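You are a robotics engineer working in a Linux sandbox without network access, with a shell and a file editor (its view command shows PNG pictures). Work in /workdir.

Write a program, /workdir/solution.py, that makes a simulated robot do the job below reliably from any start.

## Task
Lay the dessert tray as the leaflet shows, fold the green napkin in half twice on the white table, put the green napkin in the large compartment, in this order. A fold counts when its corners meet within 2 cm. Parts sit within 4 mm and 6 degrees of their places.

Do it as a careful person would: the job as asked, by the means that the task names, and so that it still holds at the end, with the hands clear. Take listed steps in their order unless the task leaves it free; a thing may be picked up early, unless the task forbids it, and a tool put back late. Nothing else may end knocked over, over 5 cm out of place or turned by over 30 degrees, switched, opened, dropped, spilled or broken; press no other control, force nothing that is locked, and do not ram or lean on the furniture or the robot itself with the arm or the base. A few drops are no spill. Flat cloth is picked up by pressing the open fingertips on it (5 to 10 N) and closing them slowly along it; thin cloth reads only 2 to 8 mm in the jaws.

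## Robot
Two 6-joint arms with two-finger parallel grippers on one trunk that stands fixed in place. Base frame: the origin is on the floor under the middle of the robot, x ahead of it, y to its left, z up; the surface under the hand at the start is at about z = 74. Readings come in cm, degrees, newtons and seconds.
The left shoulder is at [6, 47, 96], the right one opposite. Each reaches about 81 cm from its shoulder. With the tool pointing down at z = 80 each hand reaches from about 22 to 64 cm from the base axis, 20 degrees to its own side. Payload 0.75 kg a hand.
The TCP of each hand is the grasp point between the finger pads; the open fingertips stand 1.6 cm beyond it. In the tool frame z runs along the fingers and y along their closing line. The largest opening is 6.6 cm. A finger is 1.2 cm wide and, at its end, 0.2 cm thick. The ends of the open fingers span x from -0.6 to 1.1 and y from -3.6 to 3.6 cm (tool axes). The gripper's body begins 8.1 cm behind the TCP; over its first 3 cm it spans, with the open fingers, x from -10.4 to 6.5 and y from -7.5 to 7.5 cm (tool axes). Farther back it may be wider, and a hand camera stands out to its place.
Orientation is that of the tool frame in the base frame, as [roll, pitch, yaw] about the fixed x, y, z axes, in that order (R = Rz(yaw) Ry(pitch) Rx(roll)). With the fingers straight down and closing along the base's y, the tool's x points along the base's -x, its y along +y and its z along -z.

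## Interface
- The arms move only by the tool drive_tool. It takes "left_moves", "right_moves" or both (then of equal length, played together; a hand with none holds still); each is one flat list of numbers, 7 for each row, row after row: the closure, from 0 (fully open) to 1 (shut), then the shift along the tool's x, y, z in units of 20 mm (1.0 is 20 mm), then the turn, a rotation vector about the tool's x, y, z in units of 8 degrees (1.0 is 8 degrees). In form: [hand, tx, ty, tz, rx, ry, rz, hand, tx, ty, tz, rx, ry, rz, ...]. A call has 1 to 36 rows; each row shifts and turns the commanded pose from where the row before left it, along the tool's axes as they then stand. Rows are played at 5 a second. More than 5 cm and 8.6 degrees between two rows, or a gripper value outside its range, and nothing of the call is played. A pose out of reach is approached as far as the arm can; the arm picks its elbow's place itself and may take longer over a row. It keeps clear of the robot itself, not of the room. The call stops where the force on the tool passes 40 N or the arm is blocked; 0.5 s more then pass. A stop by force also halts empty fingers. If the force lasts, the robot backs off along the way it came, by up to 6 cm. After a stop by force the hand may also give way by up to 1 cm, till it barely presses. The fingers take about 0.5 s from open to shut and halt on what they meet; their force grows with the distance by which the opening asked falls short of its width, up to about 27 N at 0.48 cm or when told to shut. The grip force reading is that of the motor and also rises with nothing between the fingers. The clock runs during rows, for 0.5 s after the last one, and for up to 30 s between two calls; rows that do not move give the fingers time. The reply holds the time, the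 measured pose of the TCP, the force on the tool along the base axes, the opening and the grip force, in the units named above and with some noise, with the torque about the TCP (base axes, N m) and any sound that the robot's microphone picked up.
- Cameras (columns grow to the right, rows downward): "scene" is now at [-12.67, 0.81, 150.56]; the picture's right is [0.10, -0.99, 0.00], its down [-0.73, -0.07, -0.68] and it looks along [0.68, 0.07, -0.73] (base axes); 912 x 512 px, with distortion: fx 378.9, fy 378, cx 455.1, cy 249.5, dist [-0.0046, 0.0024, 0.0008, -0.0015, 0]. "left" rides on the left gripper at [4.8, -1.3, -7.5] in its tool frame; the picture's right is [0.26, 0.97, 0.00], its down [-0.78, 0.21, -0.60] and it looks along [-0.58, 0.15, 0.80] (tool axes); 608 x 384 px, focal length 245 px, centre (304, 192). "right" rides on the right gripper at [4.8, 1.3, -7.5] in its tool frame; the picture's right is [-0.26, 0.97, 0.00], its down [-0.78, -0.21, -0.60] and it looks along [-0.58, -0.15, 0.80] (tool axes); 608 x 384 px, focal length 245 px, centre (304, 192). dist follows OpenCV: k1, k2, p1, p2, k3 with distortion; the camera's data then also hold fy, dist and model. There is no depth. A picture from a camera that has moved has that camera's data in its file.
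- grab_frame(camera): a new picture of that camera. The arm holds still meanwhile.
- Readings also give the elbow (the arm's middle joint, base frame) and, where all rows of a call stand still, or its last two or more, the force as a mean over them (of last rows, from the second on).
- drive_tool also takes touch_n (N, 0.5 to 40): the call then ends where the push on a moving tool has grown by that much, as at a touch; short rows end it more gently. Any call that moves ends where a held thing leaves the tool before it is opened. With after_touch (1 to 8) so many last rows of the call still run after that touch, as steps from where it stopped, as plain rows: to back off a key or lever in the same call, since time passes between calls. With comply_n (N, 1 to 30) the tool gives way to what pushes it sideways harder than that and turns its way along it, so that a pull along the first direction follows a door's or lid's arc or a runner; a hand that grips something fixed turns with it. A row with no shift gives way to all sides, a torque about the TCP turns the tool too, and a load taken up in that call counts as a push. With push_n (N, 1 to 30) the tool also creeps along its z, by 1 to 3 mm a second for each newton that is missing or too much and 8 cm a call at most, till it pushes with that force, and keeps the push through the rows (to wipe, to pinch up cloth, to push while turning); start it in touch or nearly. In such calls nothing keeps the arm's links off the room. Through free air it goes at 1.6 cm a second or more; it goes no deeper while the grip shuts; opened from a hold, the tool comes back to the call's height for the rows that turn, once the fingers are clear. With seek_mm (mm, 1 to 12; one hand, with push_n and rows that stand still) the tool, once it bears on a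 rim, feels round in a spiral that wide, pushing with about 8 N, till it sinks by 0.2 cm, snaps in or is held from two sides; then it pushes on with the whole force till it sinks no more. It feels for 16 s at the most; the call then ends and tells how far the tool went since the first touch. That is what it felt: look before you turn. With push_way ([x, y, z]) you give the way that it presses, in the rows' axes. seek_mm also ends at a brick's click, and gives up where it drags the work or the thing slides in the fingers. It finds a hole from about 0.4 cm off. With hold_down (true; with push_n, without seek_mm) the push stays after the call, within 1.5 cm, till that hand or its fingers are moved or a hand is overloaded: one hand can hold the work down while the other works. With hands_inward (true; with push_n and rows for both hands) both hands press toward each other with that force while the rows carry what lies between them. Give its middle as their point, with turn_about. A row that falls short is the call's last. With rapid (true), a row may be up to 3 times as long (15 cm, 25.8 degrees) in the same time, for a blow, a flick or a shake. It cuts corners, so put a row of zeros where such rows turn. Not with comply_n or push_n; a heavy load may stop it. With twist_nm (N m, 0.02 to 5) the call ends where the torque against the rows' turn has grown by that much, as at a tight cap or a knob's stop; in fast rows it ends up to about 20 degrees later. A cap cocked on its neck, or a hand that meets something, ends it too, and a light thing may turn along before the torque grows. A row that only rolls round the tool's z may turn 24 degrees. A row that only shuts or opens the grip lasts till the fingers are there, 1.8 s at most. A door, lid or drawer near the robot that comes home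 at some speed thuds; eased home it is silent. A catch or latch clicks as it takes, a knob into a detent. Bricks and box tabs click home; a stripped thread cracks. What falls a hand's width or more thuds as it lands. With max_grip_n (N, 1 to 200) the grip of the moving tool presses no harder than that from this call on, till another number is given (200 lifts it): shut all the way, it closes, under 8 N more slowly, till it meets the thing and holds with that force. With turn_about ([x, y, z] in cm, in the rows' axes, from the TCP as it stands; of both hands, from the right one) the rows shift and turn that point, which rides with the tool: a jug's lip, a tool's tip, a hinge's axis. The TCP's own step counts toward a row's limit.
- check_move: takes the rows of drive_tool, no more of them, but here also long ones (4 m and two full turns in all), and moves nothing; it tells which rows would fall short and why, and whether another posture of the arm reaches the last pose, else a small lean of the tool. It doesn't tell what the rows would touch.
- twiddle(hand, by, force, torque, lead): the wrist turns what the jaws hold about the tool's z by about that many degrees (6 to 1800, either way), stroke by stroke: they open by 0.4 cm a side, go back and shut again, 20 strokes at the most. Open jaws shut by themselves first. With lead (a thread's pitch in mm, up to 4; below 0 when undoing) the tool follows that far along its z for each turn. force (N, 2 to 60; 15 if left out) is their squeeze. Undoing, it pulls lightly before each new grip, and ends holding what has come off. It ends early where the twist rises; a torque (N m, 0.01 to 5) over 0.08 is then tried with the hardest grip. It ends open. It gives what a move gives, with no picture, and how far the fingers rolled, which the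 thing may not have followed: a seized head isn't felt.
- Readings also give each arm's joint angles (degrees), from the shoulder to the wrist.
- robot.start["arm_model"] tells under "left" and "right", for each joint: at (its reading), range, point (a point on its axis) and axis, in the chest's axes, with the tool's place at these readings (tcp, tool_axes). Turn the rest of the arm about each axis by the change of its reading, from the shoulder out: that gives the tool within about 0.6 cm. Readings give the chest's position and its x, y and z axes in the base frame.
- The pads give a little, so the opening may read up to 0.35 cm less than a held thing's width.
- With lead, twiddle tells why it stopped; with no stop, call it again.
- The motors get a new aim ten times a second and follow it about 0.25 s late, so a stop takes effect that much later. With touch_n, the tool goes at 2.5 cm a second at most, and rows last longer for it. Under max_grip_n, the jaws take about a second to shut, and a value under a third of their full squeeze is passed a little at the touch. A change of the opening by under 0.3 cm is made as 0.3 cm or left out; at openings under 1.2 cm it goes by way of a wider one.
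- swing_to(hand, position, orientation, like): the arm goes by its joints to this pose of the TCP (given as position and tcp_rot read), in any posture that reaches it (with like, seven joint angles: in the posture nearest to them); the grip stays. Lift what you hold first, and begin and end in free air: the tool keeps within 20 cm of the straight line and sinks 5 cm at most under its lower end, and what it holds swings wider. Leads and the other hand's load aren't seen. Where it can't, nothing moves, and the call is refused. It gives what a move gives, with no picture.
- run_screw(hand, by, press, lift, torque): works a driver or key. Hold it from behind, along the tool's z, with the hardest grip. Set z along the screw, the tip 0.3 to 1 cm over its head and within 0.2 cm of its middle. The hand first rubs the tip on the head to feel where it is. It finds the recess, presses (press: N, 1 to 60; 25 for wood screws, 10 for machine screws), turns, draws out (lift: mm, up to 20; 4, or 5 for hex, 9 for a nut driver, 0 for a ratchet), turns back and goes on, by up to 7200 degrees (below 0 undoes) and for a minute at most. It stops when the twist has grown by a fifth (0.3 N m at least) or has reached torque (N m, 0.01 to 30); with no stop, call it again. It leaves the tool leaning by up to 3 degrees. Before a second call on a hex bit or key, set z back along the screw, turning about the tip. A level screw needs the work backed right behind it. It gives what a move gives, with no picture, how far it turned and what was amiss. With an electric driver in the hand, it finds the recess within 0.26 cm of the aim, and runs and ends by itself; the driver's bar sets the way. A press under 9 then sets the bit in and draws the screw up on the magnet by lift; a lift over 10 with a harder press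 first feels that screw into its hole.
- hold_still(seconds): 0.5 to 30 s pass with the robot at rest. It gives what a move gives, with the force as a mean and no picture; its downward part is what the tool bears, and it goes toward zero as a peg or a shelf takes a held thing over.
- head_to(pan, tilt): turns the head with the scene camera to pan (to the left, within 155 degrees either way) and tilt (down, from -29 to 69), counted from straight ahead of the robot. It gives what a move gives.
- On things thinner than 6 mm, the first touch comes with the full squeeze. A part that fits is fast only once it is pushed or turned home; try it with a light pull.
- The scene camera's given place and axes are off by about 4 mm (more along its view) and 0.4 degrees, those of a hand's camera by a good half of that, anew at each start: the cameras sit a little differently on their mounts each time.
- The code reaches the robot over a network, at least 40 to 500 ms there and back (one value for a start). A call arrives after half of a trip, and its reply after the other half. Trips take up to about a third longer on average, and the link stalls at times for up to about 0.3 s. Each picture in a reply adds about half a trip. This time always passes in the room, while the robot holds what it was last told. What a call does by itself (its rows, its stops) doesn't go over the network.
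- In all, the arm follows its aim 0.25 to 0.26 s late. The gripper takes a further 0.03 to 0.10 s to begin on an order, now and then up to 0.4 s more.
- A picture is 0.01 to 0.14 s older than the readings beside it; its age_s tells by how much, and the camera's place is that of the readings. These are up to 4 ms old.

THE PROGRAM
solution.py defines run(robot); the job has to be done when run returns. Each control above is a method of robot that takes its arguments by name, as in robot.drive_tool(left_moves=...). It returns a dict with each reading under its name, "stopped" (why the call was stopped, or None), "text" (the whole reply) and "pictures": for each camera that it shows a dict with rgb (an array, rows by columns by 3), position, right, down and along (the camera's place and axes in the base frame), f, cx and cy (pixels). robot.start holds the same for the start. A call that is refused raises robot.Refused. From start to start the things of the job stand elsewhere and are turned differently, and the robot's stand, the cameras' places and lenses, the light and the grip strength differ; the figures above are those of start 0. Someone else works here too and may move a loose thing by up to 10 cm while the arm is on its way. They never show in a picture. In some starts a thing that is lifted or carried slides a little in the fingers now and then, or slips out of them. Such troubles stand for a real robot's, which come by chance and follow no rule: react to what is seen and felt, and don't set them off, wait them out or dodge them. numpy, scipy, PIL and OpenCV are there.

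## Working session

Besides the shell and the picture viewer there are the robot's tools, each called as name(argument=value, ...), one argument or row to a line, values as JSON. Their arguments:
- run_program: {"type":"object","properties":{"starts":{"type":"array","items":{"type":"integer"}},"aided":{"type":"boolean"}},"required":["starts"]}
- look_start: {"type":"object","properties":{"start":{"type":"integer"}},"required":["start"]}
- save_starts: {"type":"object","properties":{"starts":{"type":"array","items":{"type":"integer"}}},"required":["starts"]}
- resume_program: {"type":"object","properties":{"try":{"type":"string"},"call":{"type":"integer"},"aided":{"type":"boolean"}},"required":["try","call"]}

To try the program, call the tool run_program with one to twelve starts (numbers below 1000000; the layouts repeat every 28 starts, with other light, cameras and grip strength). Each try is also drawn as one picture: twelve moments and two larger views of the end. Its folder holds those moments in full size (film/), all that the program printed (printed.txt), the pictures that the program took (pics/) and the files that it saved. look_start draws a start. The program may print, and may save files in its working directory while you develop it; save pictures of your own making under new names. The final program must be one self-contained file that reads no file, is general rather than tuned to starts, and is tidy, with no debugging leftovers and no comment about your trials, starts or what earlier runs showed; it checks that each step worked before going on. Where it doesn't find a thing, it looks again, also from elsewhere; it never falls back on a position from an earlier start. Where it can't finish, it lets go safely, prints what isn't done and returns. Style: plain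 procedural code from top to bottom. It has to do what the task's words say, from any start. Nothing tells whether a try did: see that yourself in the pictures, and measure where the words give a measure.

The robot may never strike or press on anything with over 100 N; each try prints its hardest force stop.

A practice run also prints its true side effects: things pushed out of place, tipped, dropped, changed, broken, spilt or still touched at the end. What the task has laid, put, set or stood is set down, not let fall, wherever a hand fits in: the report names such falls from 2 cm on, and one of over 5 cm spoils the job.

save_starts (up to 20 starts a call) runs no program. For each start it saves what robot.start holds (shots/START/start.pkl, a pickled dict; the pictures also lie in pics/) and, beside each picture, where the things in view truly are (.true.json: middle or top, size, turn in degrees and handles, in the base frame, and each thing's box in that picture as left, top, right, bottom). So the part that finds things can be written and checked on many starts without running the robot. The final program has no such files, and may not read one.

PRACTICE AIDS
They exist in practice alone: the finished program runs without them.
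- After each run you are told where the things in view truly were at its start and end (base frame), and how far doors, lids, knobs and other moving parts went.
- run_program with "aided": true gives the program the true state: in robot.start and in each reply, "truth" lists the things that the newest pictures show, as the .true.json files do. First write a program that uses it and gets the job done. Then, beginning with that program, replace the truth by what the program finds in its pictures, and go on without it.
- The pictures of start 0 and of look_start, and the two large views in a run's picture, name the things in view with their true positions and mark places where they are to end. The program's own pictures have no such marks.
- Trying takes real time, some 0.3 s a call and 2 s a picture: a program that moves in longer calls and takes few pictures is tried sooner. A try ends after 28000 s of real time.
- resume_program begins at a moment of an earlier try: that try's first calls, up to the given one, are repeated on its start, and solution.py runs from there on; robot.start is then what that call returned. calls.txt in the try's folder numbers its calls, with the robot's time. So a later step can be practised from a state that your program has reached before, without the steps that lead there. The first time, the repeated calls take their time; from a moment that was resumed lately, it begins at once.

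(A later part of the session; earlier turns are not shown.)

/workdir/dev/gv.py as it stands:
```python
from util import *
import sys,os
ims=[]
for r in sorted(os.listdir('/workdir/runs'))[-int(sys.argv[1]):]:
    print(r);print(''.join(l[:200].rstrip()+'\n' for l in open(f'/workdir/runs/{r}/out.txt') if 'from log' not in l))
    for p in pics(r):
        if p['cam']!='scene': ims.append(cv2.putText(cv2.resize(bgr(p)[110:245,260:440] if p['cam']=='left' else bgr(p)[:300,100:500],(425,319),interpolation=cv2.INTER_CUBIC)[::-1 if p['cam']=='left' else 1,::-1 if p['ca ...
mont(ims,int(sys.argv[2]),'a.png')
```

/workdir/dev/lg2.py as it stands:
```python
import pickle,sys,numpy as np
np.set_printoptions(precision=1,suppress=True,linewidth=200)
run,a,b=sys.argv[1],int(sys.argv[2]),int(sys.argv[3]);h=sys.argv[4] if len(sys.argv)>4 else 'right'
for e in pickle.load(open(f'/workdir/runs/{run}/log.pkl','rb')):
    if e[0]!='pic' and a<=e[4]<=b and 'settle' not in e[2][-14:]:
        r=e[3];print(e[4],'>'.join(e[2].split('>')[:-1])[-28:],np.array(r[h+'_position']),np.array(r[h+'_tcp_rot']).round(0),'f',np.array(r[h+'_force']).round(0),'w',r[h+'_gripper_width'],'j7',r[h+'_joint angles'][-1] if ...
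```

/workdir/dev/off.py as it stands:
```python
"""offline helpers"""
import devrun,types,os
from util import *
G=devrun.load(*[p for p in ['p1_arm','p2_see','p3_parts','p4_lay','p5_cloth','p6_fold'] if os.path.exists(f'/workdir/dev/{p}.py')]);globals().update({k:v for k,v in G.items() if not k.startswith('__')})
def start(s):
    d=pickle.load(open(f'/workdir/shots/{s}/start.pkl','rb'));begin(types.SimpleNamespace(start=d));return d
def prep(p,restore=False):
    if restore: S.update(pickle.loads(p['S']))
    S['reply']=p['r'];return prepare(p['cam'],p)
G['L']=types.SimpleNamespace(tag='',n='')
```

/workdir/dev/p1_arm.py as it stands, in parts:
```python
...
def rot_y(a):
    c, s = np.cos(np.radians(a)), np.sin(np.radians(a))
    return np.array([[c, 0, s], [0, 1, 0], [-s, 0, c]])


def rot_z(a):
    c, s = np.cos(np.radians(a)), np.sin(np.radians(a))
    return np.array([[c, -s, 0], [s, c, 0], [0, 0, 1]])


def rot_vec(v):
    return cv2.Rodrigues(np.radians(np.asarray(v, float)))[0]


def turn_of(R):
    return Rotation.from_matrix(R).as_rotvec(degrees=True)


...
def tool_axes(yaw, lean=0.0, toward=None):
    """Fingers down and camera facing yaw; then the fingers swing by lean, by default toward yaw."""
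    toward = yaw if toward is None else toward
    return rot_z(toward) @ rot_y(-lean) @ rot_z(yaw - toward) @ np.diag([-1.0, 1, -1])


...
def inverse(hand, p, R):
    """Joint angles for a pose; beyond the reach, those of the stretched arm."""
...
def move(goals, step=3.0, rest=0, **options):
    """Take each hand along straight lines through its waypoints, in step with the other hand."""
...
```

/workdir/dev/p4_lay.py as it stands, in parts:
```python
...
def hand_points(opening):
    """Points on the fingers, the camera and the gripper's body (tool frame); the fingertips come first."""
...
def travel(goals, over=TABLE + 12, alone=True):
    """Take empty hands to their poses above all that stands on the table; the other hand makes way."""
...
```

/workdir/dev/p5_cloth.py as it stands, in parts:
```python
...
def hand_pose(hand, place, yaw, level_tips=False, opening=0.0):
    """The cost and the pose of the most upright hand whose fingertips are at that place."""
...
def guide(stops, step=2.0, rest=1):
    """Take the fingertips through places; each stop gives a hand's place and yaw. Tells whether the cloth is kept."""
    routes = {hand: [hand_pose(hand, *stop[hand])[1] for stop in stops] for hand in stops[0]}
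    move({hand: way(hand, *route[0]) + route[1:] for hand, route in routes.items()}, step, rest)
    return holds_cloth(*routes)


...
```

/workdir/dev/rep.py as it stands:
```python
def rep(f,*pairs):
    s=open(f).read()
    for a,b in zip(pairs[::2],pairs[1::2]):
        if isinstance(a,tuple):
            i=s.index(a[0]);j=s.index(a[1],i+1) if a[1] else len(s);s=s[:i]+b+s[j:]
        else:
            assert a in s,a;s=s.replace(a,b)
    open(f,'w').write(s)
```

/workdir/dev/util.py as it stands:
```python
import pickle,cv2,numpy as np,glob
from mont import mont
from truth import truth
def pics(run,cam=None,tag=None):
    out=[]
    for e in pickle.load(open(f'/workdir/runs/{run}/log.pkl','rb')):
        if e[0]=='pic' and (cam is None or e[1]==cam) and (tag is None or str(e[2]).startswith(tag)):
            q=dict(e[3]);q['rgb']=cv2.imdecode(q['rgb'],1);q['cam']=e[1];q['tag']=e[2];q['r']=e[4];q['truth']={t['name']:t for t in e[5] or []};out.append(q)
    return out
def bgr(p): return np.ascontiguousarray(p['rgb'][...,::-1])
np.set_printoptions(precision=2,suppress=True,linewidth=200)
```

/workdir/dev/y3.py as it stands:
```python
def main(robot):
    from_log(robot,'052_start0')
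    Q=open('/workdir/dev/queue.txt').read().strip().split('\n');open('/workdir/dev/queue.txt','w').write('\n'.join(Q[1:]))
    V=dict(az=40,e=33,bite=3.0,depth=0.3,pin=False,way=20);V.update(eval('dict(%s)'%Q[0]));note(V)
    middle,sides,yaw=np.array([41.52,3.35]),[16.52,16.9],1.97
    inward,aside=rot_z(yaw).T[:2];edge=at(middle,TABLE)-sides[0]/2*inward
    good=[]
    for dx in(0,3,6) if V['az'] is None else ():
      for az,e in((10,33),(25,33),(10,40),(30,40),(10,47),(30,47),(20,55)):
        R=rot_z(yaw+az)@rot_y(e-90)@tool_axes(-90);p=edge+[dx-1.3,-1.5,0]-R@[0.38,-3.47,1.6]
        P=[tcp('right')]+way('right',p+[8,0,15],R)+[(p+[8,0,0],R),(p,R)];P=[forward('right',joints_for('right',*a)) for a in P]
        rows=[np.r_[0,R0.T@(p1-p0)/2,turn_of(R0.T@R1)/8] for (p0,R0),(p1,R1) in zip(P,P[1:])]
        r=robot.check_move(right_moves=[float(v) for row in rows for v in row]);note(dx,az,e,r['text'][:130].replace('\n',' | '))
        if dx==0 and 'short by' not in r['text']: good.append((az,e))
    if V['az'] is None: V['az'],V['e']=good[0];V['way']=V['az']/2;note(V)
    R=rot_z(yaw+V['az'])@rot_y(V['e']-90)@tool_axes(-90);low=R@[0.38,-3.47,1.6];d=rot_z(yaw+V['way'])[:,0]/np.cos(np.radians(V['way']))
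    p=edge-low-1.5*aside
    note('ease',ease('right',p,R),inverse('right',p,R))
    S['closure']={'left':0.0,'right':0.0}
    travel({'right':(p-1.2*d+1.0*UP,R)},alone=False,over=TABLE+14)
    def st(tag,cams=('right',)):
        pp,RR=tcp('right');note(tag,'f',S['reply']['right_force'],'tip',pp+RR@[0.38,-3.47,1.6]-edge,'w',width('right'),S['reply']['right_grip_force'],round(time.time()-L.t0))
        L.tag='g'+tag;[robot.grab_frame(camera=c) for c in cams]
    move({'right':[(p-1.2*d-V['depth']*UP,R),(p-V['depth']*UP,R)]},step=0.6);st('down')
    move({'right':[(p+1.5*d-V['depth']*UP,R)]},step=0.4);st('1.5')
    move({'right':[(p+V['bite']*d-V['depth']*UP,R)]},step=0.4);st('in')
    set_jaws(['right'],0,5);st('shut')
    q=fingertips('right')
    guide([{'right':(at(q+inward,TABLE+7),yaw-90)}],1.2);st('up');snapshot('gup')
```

```bash
cd /workdir/dev && python - <<'EOF'
from rep import rep
rep('y3.py',"travel({'right':(p-1.2*d+1.0*UP,R)},alone=False,over=TABLE+14)","travel({'right':hand_pose('right',edge+9*UP,yaw-90)[1]},alone=False);move({'right':[(p-1.2*d+1.0*UP,R)]},step=2)")
from off import *
prep(pics('052_start0')[-1],True)
R=rot_z(27)@rot_y(33-90)@tool_axes(-90);p=np.array([32,1.5,75])-R@[0.38,-3.47,1.6];p0,R0=hand_pose('right',np.array([33,3,83.]),-88)[1]
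for t in np.linspace(0,1,6): print(inverse('right',p0+t*(p-p0),R0@rot_vec(t*turn_of(R0.T@R))).round())
EOF
printf 'az=25,way=12\n' > queue.txt
```

```text
[ 61.  42.  68.   0.  60. 149.]
[ 64.  39.  77. -11.  49. 154.]
[ 67.  38.  85. -27.  39. 165.]
[  70.   38.   92.  -51.   32. -176.]
[  72.   39.   97.  -80.   32. -152.]
[  74.   43.  101. -103.   39. -133.]
```

```bash
cd /workdir/dev && python - <<'EOF'
from rep import rep
rep('y3.py',"edge+9*UP,yaw-90)","edge+9*UP+[2,0,0],-150)","guide([{'right':(at(q+inward,TABLE+7),yaw-90)}],1.2)","move({'right':[(at(q+inward,TABLE+7)-R@TIPS,R)]},1.2,1)")
from off import *
prep(pics('052_start0')[-1],True)
R=rot_z(27)@rot_y(33-90)@tool_axes(-90);p=np.array([32,1.5,75])-R@[0.38,-3.47,1.6];p0,R0=hand_pose('right',np.array([35,3,83.]),-150)[1]
for t in np.linspace(0,1,6): Q=R0@rot_vec(t*turn_of(R0.T@R));print(inverse('right',p0+t*(p-p0),Q).round(),(p0+t*(p-p0)+hand_points(6.6)@Q.T).min(0))
EOF
printf 'az=25,way=12\n' > queue.txt
```

```text
[  60.   44.   64.   -0.   62. -150.] [22.69 -7.49 82.67]
[  64.   43.   70.  -14.   56. -155.] [20.93 -8.73 81.41]
[  68.   42.   77.  -29.   49. -157.] [ 20.19 -10.05  79.57]
[  71.   41.   85.  -49.   42. -154.] [ 20.53 -11.31  77.84]
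[  73.   41.   94.  -75.   38. -145.] [ 19.03 -12.52  76.3 ]
[  74.   43.  101. -103.   39. -133.] [ 17.43 -14.69  74.97]
```

resume_program(
  try="052_start0",
  call=141,
  aided=true,
)

```text
start 0: the program ran to its end; ended at 440 s after 13 calls; force stops 0; side effects: dt napkin is still touched; picture: runs/057_start0/film.png
truly, at the start (base frame, cm): dessert tray middle [49.9, -26.4, 75.0], turned -95.0 degrees; mousse glass middle [43.3, 8.3, 77.2], turned 62.0 degrees; cherry middle [34.7, 3.6, 75.0], turned -52.0 degrees; cream jug middle [46.9, -6.0, 76.5], turned -125.0 degrees; jug lid middle [55.7, -5.9, 75.3], turned -72.0 degrees; macaron middle [55.5, 1.4, 75.0], turned -144.0 degrees; small spoon middle [28.4, 12.0, 74.5], turned 133.0 degrees; green napkin middle [46.1, 29.7, 76.3], its own corners [[51.5, 28.7, 74.1], [48.9, 20.3, 74.1], [41.5, 24.0, 74.1], [47.7, 41.0, 74.1]], 21% lying open; white table top [52.5, 10.0, 74.0], turned -90.0 degrees; large compartment top [57.1, -27.1, 74.5], turned -95.0 degrees; dessert tray leaflet middle [71.9, 15.4, 87.3], turned -86.0 degrees
truly, at the end (base frame, cm): dessert tray middle [49.9, -26.4, 75.0], turned -95.0 degrees; mousse glass middle [60.5, 80.9, 77.2], turned 132.0 degrees; cherry middle [47.5, 82.1, 75.0], turned 45.0 degrees; cream jug middle [41.4, -26.3, 77.5], turned -143.0 degrees; macaron middle [42.3, 82.2, 75.0], turned -58.0 degrees; small spoon middle [36.8, 79.2, 74.5], turned -120.0 degrees; green napkin middle [43.0, 3.2, 77.4], its own corners [[49.2, -4.7, 74.1], [49.4, -4.9, 74.2], [49.7, -4.9, 74.2], [50.1, -4.0, 74.6]], 21% lying open; white table top [52.5, 10.0, 74.0], turned -90.0 degrees; large compartment top [57.1, -27.1, 74.5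], turned -95.0 degrees; dessert tray leaflet middle [71.9, 15.4, 87.3], turned -86.0 degrees
```

```bash
cd /workdir/dev && python gv.py 1 5
```

```text
057_start0
0 {'az': 25, 'e': 33, 'bite': 3.0, 'depth': 0.3, 'pin': False, 'way': 12}
0 ease 14.87 [  72.32   44.83   99.51 -105.13   38.17 -132.15]
3 down f [-4.4, -11.2, 6.5] tip [-0.04 -1.7  -0.46] w 6.6 0.1 18
5 1.5 f [-4.8, -10.8, 6.6] tip [ 1.56 -1.04 -0.21] w 6.6 0.0 28
7 in f [-5.8, -12.2, 6.0] tip [ 3.05 -0.82 -0.34] w 6.6 0.0 45
9 shut f [-3.6, -5.8, 4.3] tip [ 3.11 -0.73 -0.34] w 0.24 26.7 64
11 up f [4.2, 9.0, -9.0] tip [ 3.94 -0.81  3.83] w 0.24 27.1 77
13 ## gup t 438.6 open 0.21 gap 1.24 K [49.6 -4.6 74.3] [[-0.4, -0.1, -0.2], [-0.2, -0.3, -0.1], [0.1, -0.3, -0.1], [0.5, 0.6, 0.3]] real 84
real 84
```

View /workdir/dev/a.png

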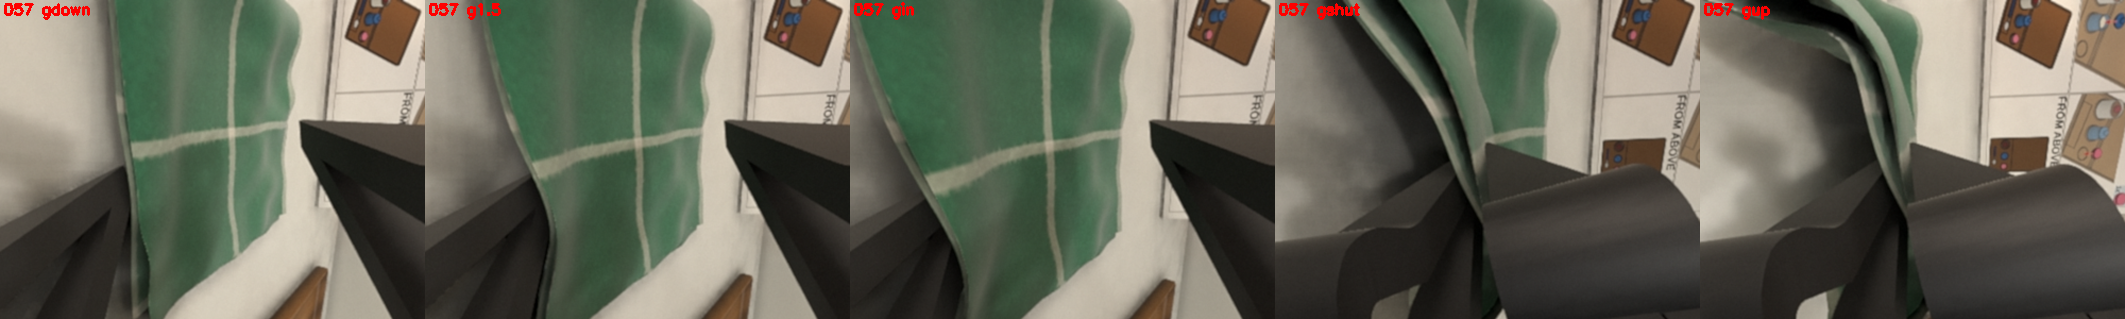

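```bash
cd /workdir/dev && sed -n '/^def napkin_mask/,/^TURNS/p;/^def look_by_tray/,$p' p4_lay.py; sed -n '/^def before_leaflet/,/^def find_parts/p' p3_parts.py; python lg2.py 053_start4 17 50 right | cut -c1-130
```

```text
def napkin_mask(pic):
    mask = ndimage.binary_closing((pic["green"] > 0.1) & (pic["fingers"] == 0), iterations=3)
    labels, count = ndimage.label(mask)
    if count == 0:
        return mask
    return ndimage.binary_fill_holes(labels == 1 + np.bincount(labels.ravel())[1:].argmax())


def turn_head(pan):
    if S.get("pan") != pan:
        S["pan"], S["reply"] = pan, S["robot"].head_to(pan=pan, tilt=50)


def overview(pan=0.0):
    """A scene picture with both hands out of the way."""
    park(*SIDE)
    turn_head(pan)
    return look("scene")


def move_tray(tray):
    """Note the tray's new place, to which what stands on it has gone along."""
    for name, (p, R) in S["parts"].items():
        if on_tray(p):
            S["parts"][name] = from_tray(in_tray(p), tray), rot_z(tray[2] - S["tray"][2]) @ R
    S["tray"] = tray


def take_stock(names, pan=0.0):
    """Find the tray, the napkin and these parts anew with the scene camera; returns the parts that were seen."""
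    pic = overview(pan)
    tray, leaflet = find_tray(pic), find_leaflet(pic)
    if tray is not None and norm(from_tray(TRAY_POINTS, tray) - from_tray(TRAY_POINTS)).max() > 1:
        move_tray(tray)
    if leaflet is not None:
        S["leaflet"] = leaflet
    S["napkin"] = from_above(pic, napkin_mask(pic), TABLE + 0.5) > 0.5
    found = find_parts(pic, names)
    S["parts"].update(found)
    S["spout seen"] = False
    return found


def viewpoint(hand, target, R, distance):
    """The TCP's place from which the hand's camera sees the target just above the fingertips."""
    return target - R @ (S["mount"][hand][0] + distance * np.array([-0.4, 0.11 * SIDE[hand], 0.91]))


def survey():
    """Find the tray, calibrate the robot on views of it, and find the other things."""
    for pan in (0.0, -15.0, -30.0, 15.0):
        pics = [overview(pan)]
        S["tray"], S["leaflet"] = find_tray(pics[0]), find_leaflet(pics[0])
        if S["tray"] is not None and S["leaflet"] is not None:
            break
    else:
        raise Unfinished("the tray or the leaflet is nowhere to be seen")
    middle = from_tray([0, -6, 1])
    views, out = [], bearing("right", middle)
    for roll, lean, distance in ((140, 0, 26), (70, 15, 26), (0, 0, 30), (0, 25, 28), (-70, 0, 26), (-140, 20, 26)):
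        turns = [tool_axes(out + roll, lean + more, out) for more in (0, 15, 30)]
        views.append(("right", [(viewpoint("right", middle, R, distance), R) for R in turns]))
    for place, lean, roll in (((45, 30, 100), 30, 0), ((36, 3, 92), 0, 0), ((42, -3, 92), 35, 0),
                              ((40, -2, 96), 35, 50), ((32, -8, 96), 35, -50), ((32, -8, 96), 40, -110)):
        toward = heading(middle - place)
        views.append(("left", [(np.array(place, float), tool_axes(toward + roll, lean, toward))]))
    for hand, poses in views:
        for p, R in [pose for pose in poses if ease(hand, *pose) > 2][:1]:
            travel({hand: within_reach(hand, p, R)})
            pics.append(look(hand))
    calibrate(pics)
    S["napkin"] = from_above(pics[0], napkin_mask(pics[0]), TABLE + 0.5) > 0.5


# ---------------------------------------------------------------- choosing grasps

TURNS = np.arange(0, 360, 15)                   # of the hand about the upright, counted from the part's heading
def look_by_tray(hand):
    """A hand's picture whose viewpoint is taken from the tray in it; None if the tray is not where it was."""
    pic = look(hand)
    hidden = pic["fingers"].copy()
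    for name, pose in S["parts"].items():
        wall = turned((PARTS[name]["radius"] + 0.1, 0), (PARTS[name]["radius"] + 0.1, PARTS[name]["height"]))
        pixels = project(pic, (spine(name, pose)[:, None] + wall @ pose[1].T).reshape(-1, 3))
        pixels = pixels[pixels[:, 0] > -1e4]
        if len(pixels):
            cv2.fillConvexPoly(hidden, cv2.convexHull(np.int32(pixels)), 1.0)
    tray, (place, axes), matches = fit_tray({**pic, "fingers": hidden}, S["tray"], (10, 6, 4, 3), (0.1, 0.25))
    expected = np.sum(sample(hidden, project(pic, from_tray(TRAY_POINTS[TRAY_KINDS > 0])), 1) == 0)
    place = (place - at(tray, TABLE)) @ rot_z(tray[2])
    note("matches", len(matches[0]), int(expected), from_tray(place) - pic["eye"][0])
    if len(matches[0]) < max(10, 0.4 * expected):
        return None
    if norm(from_tray(place) - pic["eye"][0]) > 0.35:
        move_tray(tray)
    pic["eye"] = from_tray(place), rot_z(S["tray"][2] - tray[2]) @ axes
    return pic


def tool_in(pic):
    """The tool's pose according to the picture's viewpoint."""
    offset, turn = mount(pic["camera"], S["error"][pic["camera"]])
    R = pic["eye"][1] @ turn.T
    return pic["eye"][0] - R @ offset, R


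def turn_by_spout(pic, pose):
    """The jug's pose with the heading that the picture shows, if it shows it."""
    turned_pose = find_spout(pic, pose)
    if turned_pose is None:
        return pose
    S["spout seen"] = True
    return fit_part([pic], JUG, turned_pose, [0.2, 0.2, 0, 0, 0, 10], (0.3, 0.15))[0]


def locate(pic, name):
    """Measure a standing part in a hand's picture, searching for it if it has gone; tells whether it is seen."""
    p, R = S["parts"][name]
    pose, fit = max((fit_part([pic], name, (at(p, level(name, p)), R), on_table(name), (1.0, 0.5, 0.3, 0.15)[first:])
                     for first in (0, 1, 2)), key=lambda result: result[1])
    if fit < 0.5:
        for found in find_parts(pic, [name]).values():
            found, better = fit_part([pic], name, found, on_table(name))
            if better > max(fit + 0.1, 0.5):
                pose, fit, S["spout seen"] = found, better, False
    note("locate", name, pose[0] - S["parts"][name][0], fit)
    if fit >= 0.35:
        S["parts"][name] = turn_by_spout(pic, pose) if name == JUG else pose
    return fit >= 0.35


def grip(hand, squeeze):
    set_jaws([hand], 0, max_grip_n=squeeze)
    drive({hand: [[1, 0, 0, 0, 0, 0, 0]] * 2})


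def withdraw(hand, distance=8.0):
    p, R = tcp(hand)
    move({hand: [(p + 1.2 * UP - 0.6 * R[:, 2], R), within_reach(hand, p + UP - distance * R[:, 2], R)]},
         step=1.5, rest=1)


def pick(name, hand, lean, turn, roll):
    """Take the part with this grasp; tells whether it is held."""
    part, planned = PARTS[name], S["parts"][name]
    p, R = grasp_pose(name, rolled(planned, roll), lean, turn)
    travel({hand: within_reach(hand, p - 9 * R[:, 2], R)})
    set_jaws([hand], jaw_gap(name, on_tray(p)))
    for back in (part["height"] - part["hold"][2] + part["bite"] + 1.2, 0.8, None):
        if not locate(look(hand), name):
            S["lost"] = True
        now = S["parts"][name]
        if S.get("lost") or norm(now[0] - planned[0]) > 1.2 or norm(turn_of(now[1].T @ planned[1])) > 12:
            withdraw(hand, 9 - (p - tcp(hand)[0]) @ R[:, 2])
            return False
        p, R = grasp_pose(name, rolled(now, roll), lean, turn)
        if back:
            move({hand: [(p - back * R[:, 2], R)]}, step=1.0, rest=1)
        settle(hand, p - (back if back and back > 1 else 0) * R[:, 2], within=0.12)
    note("grasp off", (tcp(hand)[0] - p) @ R)
    grip(hand, part["squeeze"])
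    note("width", width(hand))
    if abs(width(hand) - part["wide"] + 0.15) > 0.55:
        set_jaws([hand], jaw_gap(name, on_tray(p)))
        withdraw(hand)
        return False
    (p, R), now = tcp(hand), rolled(now, roll)
    held = R.T @ (now[0] - p), tool_axes(turn, lean).T if name == SPOON else R.T @ now[1]
    S["held"] = held[0] - [0, (held[0] + held[1] @ part["hold"])[1], 0], held[1]
    return True


def holds(hand, name):
    return width(hand) > 0.55 * PARTS[name]["wide"]


def watch_held(hand, name, by_tray):
    """Measure how the part sits in the fingers; returns the tool's pose as the picture gives it, or None."""
    p, R = tcp(hand)
    S["parts"][name] = p + R @ S["held"][0], R @ S["held"][1]
    pic = look_by_tray(hand) if by_tray else look(hand)
    if pic is None:
        return None
    p, R = tool_in(pic)
    if name == LID:                             # it has the jug's colour
        pic["fingers"] = np.maximum(pic["fingers"], cv2.dilate(silhouette(pic, JUG, S["parts"][JUG]), np.ones((5, 5))))
    pose, fit = fit_part([pic], name, (p + R @ S["held"][0], R @ S["held"][1]),
                         [0.3, 0.2, 0.1, 0, 1.0, 0], (0.8, 0.4, 0.2, 0.12), R)
    if name == JUG:
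        pose = turn_by_spout(pic, pose)
    note("held", R.T @ (pose[0] - p) - S["held"][0], turn_of(R.T @ pose[1] @ S["held"][1].T), fit)
    if fit > 0.3:
        S["held"] = R.T @ (pose[0] - p), R.T @ pose[1]
    return p, R


def carrying_pose(goal, above):
    """The tool's pose that holds the part so far above the goal."""
    R = goal[1] @ S["held"][1].T
    return goal[0] + above * UP - R @ S["held"][0], R


def carry(hand, name, goal):
    """Bring the held part over its goal, no higher than what stands in the way demands."""
    top, (p0, R0) = cv2.dilate(relief(without=name), disc(1.5)), tcp(hand)
    foot = spine(name, S["held"])[:, None] + turned((0, 0), (PARTS[name]["radius"], 0))[::3] @ S["held"][1].T
    points = np.vstack([hand_points(width(hand)), foot.reshape(-1, 3)])
    p1, R1 = carrying_pose(goal, 2.2)
    routes = []
    for detour in (0, -5, 5, -10, 10):
        aside = detour * unit(np.cross(p1 - p0, UP))
        route = [(p + aside * np.sin(np.pi * k / 24), R) for k, (p, R) in enumerate([(p0, R0)] + way(hand, p1, R1, 24))]
        heights = np.array([(on_map(top, p + points @ R.T) - points @ R[2]).max() + 1.6 for p, R in route])
        heights[[0, -1]] = np.maximum(heights[[0, -1]], [p0[2] + 1.6, p1[2]])
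        heights = np.minimum(ndimage.maximum_filter1d(heights, 7), TABLE + 18)
        route = [(at(p, z), R) for (p, R), z in zip(route, heights)]
        if detour == 0 or min(ease(hand, *pose) for pose in route) > 0:
            routes.append((heights.mean() + 0.1 * abs(detour), [within_reach(hand, *pose) for pose in route[::2]]))
    route = min(routes, key=lambda route: route[0])[1]
    for leg in (route[:1], route[1:7], route[7:], [(p1, R1)]):
        if holds(hand, name):
            move({hand: leg}, step=2.0 if len(leg) > 1 else 1.0, rest=1)


def lower(hand, name, goal, nudge):
    """Let the held part down on the goal, steered by the hand's camera; tells whether it got all the way down."""
    for above in (1.5, 0.8, -0.05):
        seen = holds(hand, name) and watch_held(hand, name, on_tray(goal[0]))
        if not seen and (above > 1 or not holds(hand, name)):
            S["lost"] = True
            return False
        p0, R0 = tcp(hand)
        p, R = seen or (p0, R0)
        aim = p0 + R0 @ R.T @ (goal[0] - p) + R0 @ at(nudge, 0), R0 @ R.T @ goal[1]
        note("put", p + R @ S["held"][0] - goal[0], turn_of(R @ S["held"][1] @ goal[1].T))
        if above > 1:
            follow({hand: [carrying_pose(aim, above)]}, rest=1, spread=4)
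        elif above > 0:
            settle(hand, aim[0] + above * UP, -UP, S["held"][0], within=0.07, press=1.4)
        else:
            short = settle(hand, aim[0] + above * UP, -UP, S["held"][0], within=0.12)
    note("down", short)
    return short < 0.3


def put(name, hand, goal):
    """Set the held part down at the goal or, if it will not sink in there, on the table; tells which."""
    carry(hand, name, goal)
    for nudge in NUDGES:
        there = lower(hand, name, goal, nudge) or not on_tray(goal[0])
        if there or S.get("lost"):
            break
        move({hand: [(tcp(hand)[0] + 2.2 * UP, tcp(hand)[1])]}, step=1.0, rest=1)
    if not there and holds(hand, name):
        spots = [standing(spot, heading(goal[1][:, 0]) + bearing(hand, spot) - bearing(hand, goal[0]))
                 for spot in free_spots(name)[0][:12]]
        goal = max(spots, key=lambda spot: ease(hand, *carrying_pose(spot, 0)))
        note("ASIDE")
        carry(hand, name, goal)
        lower(hand, name, goal, NUDGES[0])
    if not holds(hand, name):
        note("DROPPED")
        S["lost"] = True
    S["parts"][name], S["held"] = standing(goal[0], heading(goal[1][:, 0])), None
    set_jaws([hand], jaw_gap(name, on_tray(goal[0])))
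    withdraw(hand)
    return there and not S.get("lost")


def place_of(name):
    """The pose that the leaflet gives the part, on the tray or on the part under it."""
    part = PARTS[name]
    foot = from_tray(part["place"]) if part["on"] == TRAY else S["parts"][part["on"]][0]
    if name == CHERRY:                          # the glass has some play in its ring
        foot = (foot + from_tray(PARTS[GLASS]["place"])) / 2
    return standing(at(foot, level(name, foot)), S["tray"][2])


def side_view(hands, name, away_from):
    """A hand and its pose from which its camera sees the part aslant, unhidden and from another side."""
    target, top = S["parts"][name][0] + PARTS[name]["height"] * UP, cv2.dilate(relief(without=name), disc(1.5))
    views = []
    for hand, yaw, lean in itertools.product(hands, TURNS, (0, 15, 30)):
        R, ray = tool_axes(yaw, lean), tool_axes(yaw, 42)[:, 2]
        p = target - 21 * ray - R @ (S["mount"][hand][0] * [1, 0, 1])
        p[2] = max(p[2], TABLE + 11)
        sight, body = np.linspace(target - 7 * ray, target - 20 * ray, 14), p + hand_points(OPENING) @ R.T
        if ease(hand, p, R) > 0 and (body[:, 2] > on_map(top, body)).all():
            hidden = (sight[:, 2] - 2 < on_map(top, sight)).any()
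            cost = 100 * hidden + abs(abs(wrap(yaw - away_from)) - 90) + 200 / (ease(hand, p, R) + 5)
            views.append((cost, hand, (p, R)))
    return min(views, key=lambda view: view[0])[1:] if views else (hands[0], tcp(hands[0]))


def sits_right(name, hand, leeway=1.0):
    """Look from two sides whether the part that the hand has just left sits level in its place."""
    set_jaws([hand], OPENING)
    first = look_by_tray(hand)
    if first is None or not locate(first, name):
        S["lost"] = True
        return False
    travel({hand: side_view([hand], name, heading(-tcp(hand)[1][:, 0]))[1]})
    pics = [pic for pic in (first, look_by_tray(hand)) if pic]
    (p, R), fit = fit_part(pics, name, S["parts"][name], [0.5, 0.5, 0.4, 0 if name == SPOON else 8, 8, 5 * (name in (JUG, SPOON))],
                           (0.6, 0.3, 0.2, 0.15), S["parts"][name][1])
    foot, axes = place_of(name)
    top = np.multiply(PARTS[name]["hold"], UP)
    off, tilt = p + R @ top - top - foot, np.degrees(np.arccos(min(R[2, 2], 1)))
    yaw = heading(R[:, 0])
    S["parts"][name] = standing(foot + at(off, 0), yaw)
    note("sits", name, off, "tilt", tilt, "yaw", wrap(yaw - S["tray"][2]), "fit", fit, len(pics))
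    return (norm(off[:2]) < leeway * (0.24 if name == CHERRY else 0.28)
            and (name in (CHERRY, SPOON) or off[2] < leeway * 0.35 and tilt < leeway * 6.5)
            and (name not in (JUG, SPOON) or abs(wrap(yaw - S["tray"][2])) < leeway * 3.5))


def lay(name, waiting):
    """Bring one part to its place, by way of a free spot on the table if one grasp cannot do it."""
    allowance, S["spout seen"] = np.zeros(3), False
    for attempt in range(12):
        if S.pop("lost", False) or name not in S["parts"]:
            take_stock(waiting)
        if name not in S["parts"]:
            continue
        if name == JUG and not S["spout seen"]:
            hand, pose = side_view(list(SIDE), JUG, 90 + 50 * attempt)
            set_jaws([hand], OPENING)
            travel({hand: pose})
            S["lost"] = not locate(look(hand), JUG)
            continue
        foot, axes = place_of(name)
        hand, grasp, goal = plan_move(name, (foot + allowance, axes))
        note("PLAN", name, hand, np.array(grasp), goal[0])
        if pick(name, hand, *grasp) and put(name, hand, goal) and on_tray(goal[0]):
            if sits_right(name, hand):
                return
            if name in (CHERRY, MACARON, SPOON):    # nothing centres these, so aim off against the error seen
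                allowance = np.clip(allowance + 0.6 * (place_of(name)[0] - S["parts"][name][0]), -0.3, 0.3)
    raise Unfinished(f"the {name} is not in its place")


def still_sits(name):
    """Tells whether a part that was laid earlier is still in its place."""
    for side in (0, 60):
        travel({"right": side_view(["right"], name, side)[1]})
        if sits_right(name, "right", 1.6):
            return True
        if S.pop("lost", False):
            take_stock([name])
    return False


# ---------------------------------------------------------------- sliding the tray

HANDLES = np.array([(0, -18.1, 0.9), (0, 18.1, 0.9), (10.9, 3, 0.9), (-10.9, 3, 0.9)])      # on the rim
GYRATION = 11.5                                 # the tray's weight rests about this far from its middle


def tray_pose(middle, yaw):
    """The tray's place and heading when the middle of its large compartment is there."""
    return np.r_[middle[:2] - (rot_z(yaw) @ COMPARTMENT)[:2], yaw]


def drawn(handle, goal):
    """The places that the tray passes while this point of its rim, about which it is free to turn, goes to the goal."""
    start, turn = from_tray(COMPARTMENT), wrap(goal[2] - S["tray"][2])
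    trays = [S["tray"]]
    for t in np.linspace(0, 1, 41)[1:]:
        place = from_tray(handle, tray_pose(start + t * (from_tray(COMPARTMENT, goal) - start), S["tray"][2] + t * turn))
        lever = rot_z(trays[-1][2]) @ handle
        yaw = trays[-1][2] + np.degrees(cross(lever, place - from_tray(handle, trays[-1])) / (lever @ lever + GYRATION ** 2))
        trays.append(at(place - rot_z(yaw) @ handle, yaw))
    return trays[::4]


def plan_slide(goal):
    """The right hand's poses along the stroke that brings the tray nearest to the goal."""
    top, plans = cv2.dilate(relief(without=NAPKIN), disc(0.5)), []
    for handle in HANDLES:
        trays = drawn(handle, goal)
        miss = norm(from_tray(HANDLES, trays[-1]) - from_tray(HANDLES, goal)).mean()
        for side, lean in itertools.product((0, 180), (0, 15, -15, 30, -30, 42)):
            axes = [tool_axes(tray[2] + side + 90 * (handle[0] != 0), lean) for tray in trays]
            poses = [(from_tray(handle, tray) - R @ TIPS + 0.47 * abs(R[2, 0]) * UP, R) for tray, R in zip(trays, axes)]
            spare, body = min(ease("right", *pose) for pose in poses), poses[0][0] + hand_points(2.8)[24:] @ axes[0].T
            blocked = spare < 0 or (body[:, 2] < on_map(top, body)).any()
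            plans.append((miss + (lean / 30) ** 2 + 2 * np.exp(-spare / 10) + 1000 * blocked, poses))
    cost, poses = min(plans, key=lambda plan: plan[0])
    note("stroke", cost, in_tray(poses[0][0]))
    if cost >= 1000:
        raise Unfinished("the tray cannot be taken by its rim")
    return poses


def slide_tray(goal, within=2.0, degrees=10):
    """Take the tray by its rim and slide it along the table till it is that near to the goal."""
    for _ in range(7):
        note("TRAY", S["tray"], "goal", goal)
        if norm(goal[:2] - S["tray"][:2]) < within and abs(wrap(goal[2] - S["tray"][2])) < degrees:
            return
        (p, R), *route = plan_slide(goal)
        before = from_tray(HANDLES)
        travel({"right": within_reach("right", p + 7 * UP, R)})
        set_jaws(["right"], 2.8)
        if look_by_tray("right") is not None and norm(from_tray(HANDLES) - before).max() < 0.8:
            move({"right": [(p + 1.2 * UP, R)]}, step=1.0, rest=1)
            if settle("right", p, -UP, within=0.2) < 0.45:
                grip("right", 25)
            if 0.2 < width("right") < 2:
                move({"right": route}, step=0.6, rest=1)
            set_jaws(["right"], 2.8, max_grip_n=200)
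            withdraw("right")
        take_stock([])
    raise Unfinished("the tray could not be slid to where it is needed")


def tray_for_laying():
    """Where the tray has to be, and can be, for an upright hand to reach all its places."""
    out = max(np.array([(1, 0, 0), (-1, 0, 0), (0, 1, 0), (0, -1, 0)]), key=lambda out: out @ in_tray(shoulder("right")))
    others = np.vstack([spine(name, pose) for name, pose in S["parts"].items()] + [UP])
    places = np.array([np.add(part["place"], part["hold"]) for part in PARTS.values() if part["on"] == TRAY])
    for pull in range(13):
        farthest = norm((from_tray(places + pull * out) - shoulder("right"))[:, :2]).max()
        ahead = abs(in_tray(others) - (pull + 3) * out)[:, :2] < TRAY_HALF + 1.5
        if farthest < (57 if pull else 61) or ahead.all(1).any():
            break
    return at(from_tray(pull * out), S["tray"][2])


def tray_for_napkin(home):
    """The place nearest to its own where the tray has its large compartment open to the left and in reach."""
    (x, y, _), yaw = from_tray(COMPARTMENT, home), home[2]
    if abs(wrap(yaw)) > 135:
        yaw = -92.0
    elif abs(wrap(yaw, 90)) > 20:
        yaw -= wrap(yaw, 90)
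    near = max(49, S["edge"] + 25) if wrap(yaw) < -45 else 45
    far = min(58, 40 + before_leaflet(np.linspace([50, -22], [50, 0])).min())
    return tray_pose(np.array([np.clip(x, near, max(near, far)), min(y, -29.0)]), yaw)
def before_leaflet(points):
    """How far points lie in front of the leaflet's lower edge or to its side."""
    local = (points[..., :2] - S["leaflet"][:2]) @ rot_z(S["leaflet"][2])[:2, :2]
    return np.maximum(-local[..., 0], abs(local[..., 1]) - 21 - 0.3 * np.maximum(local[..., 0], 0))


def on_tray(place):
    return (abs(in_tray(place)[:2]) < TRAY_HALF).all()


def level(name, place):
    """The height of the part's foot when it stands at that place."""
    ground, under = TABLE + TRAY_FLOOR * on_tray(place), S["parts"].get(PARTS[name]["on"])
    return ground + (PARTS[name]["place"][2] if under and norm(under[0][:2] - place[:2]) < 1.8 else 0)


def find_parts(pic, names):
18 travel>move>follow [ 54.6 -13.3  83.7] [-180.   12.  179.] f [-12.  -9.   2.] w 2.78 j7 41.0 
19 main>slide_tray>set_jaws [ 54.6 -13.3  83.7] [-180.   12.  179.] f [-11. -10.   3.] w 2.78 j7 41.0 
21 slide_tray>move>follow [ 54.9 -12.8  78.2] [180.  12. 178.] f [-1. -0.  4.] w 2.78 j7 42.5 
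27 slide_tray>grip>set_jaws [ 54.6 -12.8  76.7] [180.  12. 179.] f [-2. -2.  5.] w 0.47 j7 42.7 
28 main>slide_tray>grip [ 54.6 -12.8  76.7] [180.  12. 179.] f [-2. -1.  4.] w 0.47 j7 42.7 
29 slide_tray>move>follow [ 37.1 -20.3  76.8] [ 178.   13. -139.] f [10. 10. -7.] w 0.65 j7 -4.9 
30 slide_tray>move>follow [ 29.6 -36.2  77. ] [178.  17. -97.] f [ 8.  4. -9.] w 0.78 j7 -111.3 
31 main>slide_tray>set_jaws [ 29.6 -36.3  77. ] [178.  17. -98.] f [-0. -1. -1.] w 2.81 j7 -110.1 
32 withdraw>move>follow [ 28.9 -38.3  85.9] [178.  17. -98.] f [ -1.   1. -11.] w 2.81 j7 -92.6 
33 park>move>follow [ 26.3 -66.5 100. ] [176.   0. 179.] f [-8.  8. -6.] w 2.81 j7 -45.4 
35 travel>move>follow [ 53.1 -33.1  83.7] [180.  -3. 161.] f [-2.  0.  4.] w 2.81 j7 33.9 
36 main>slide_tray>set_jaws [ 53.1 -33.1  83.6] [180.  -3. 161.] f [-2. -2.  3.] w 2.81 j7 33.9 
38 slide_tray>move>follow [ 53.5 -32.9  78. ] [179.  -2. 161.] f [2. 1. 5.] w 2.81 j7 33.3 
43 slide_tray>grip>set_jaws [ 53.1 -33.1  76.6] [-180.   -3.  161.] f [-8. -2.  4.] w 0.47 j7 33.6 
44 main>slide_tray>grip [ 53.1 -33.1  76.6] [-180.   -3.  161.] f [-8. -1.  5.] w 0.47 j7 33.6 
45 slide_tray>move>follow [ 51.3 -27.5  76.6] [180.  -3. 172.] f [-16. -10.   2.] w 0.47 j7 29.4 
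46 main>slide_tray>set_jaws [ 51.2 -27.   76.7] [180.  -2. 173.] f [-14.  -7.   1.] w 2.78 j7 29.4 
47 withdraw>move>follow [ 51.1 -27.   85.7] [179.  -3. 173.] f [-3. -3. -8.] w 2.78 j7 29.2 
48 park>move>follow [ 26.2 -66.3  99.9] [177.   1. 179.] f [-8.  8. -6.] w 2.78 j7 -45.1 
```

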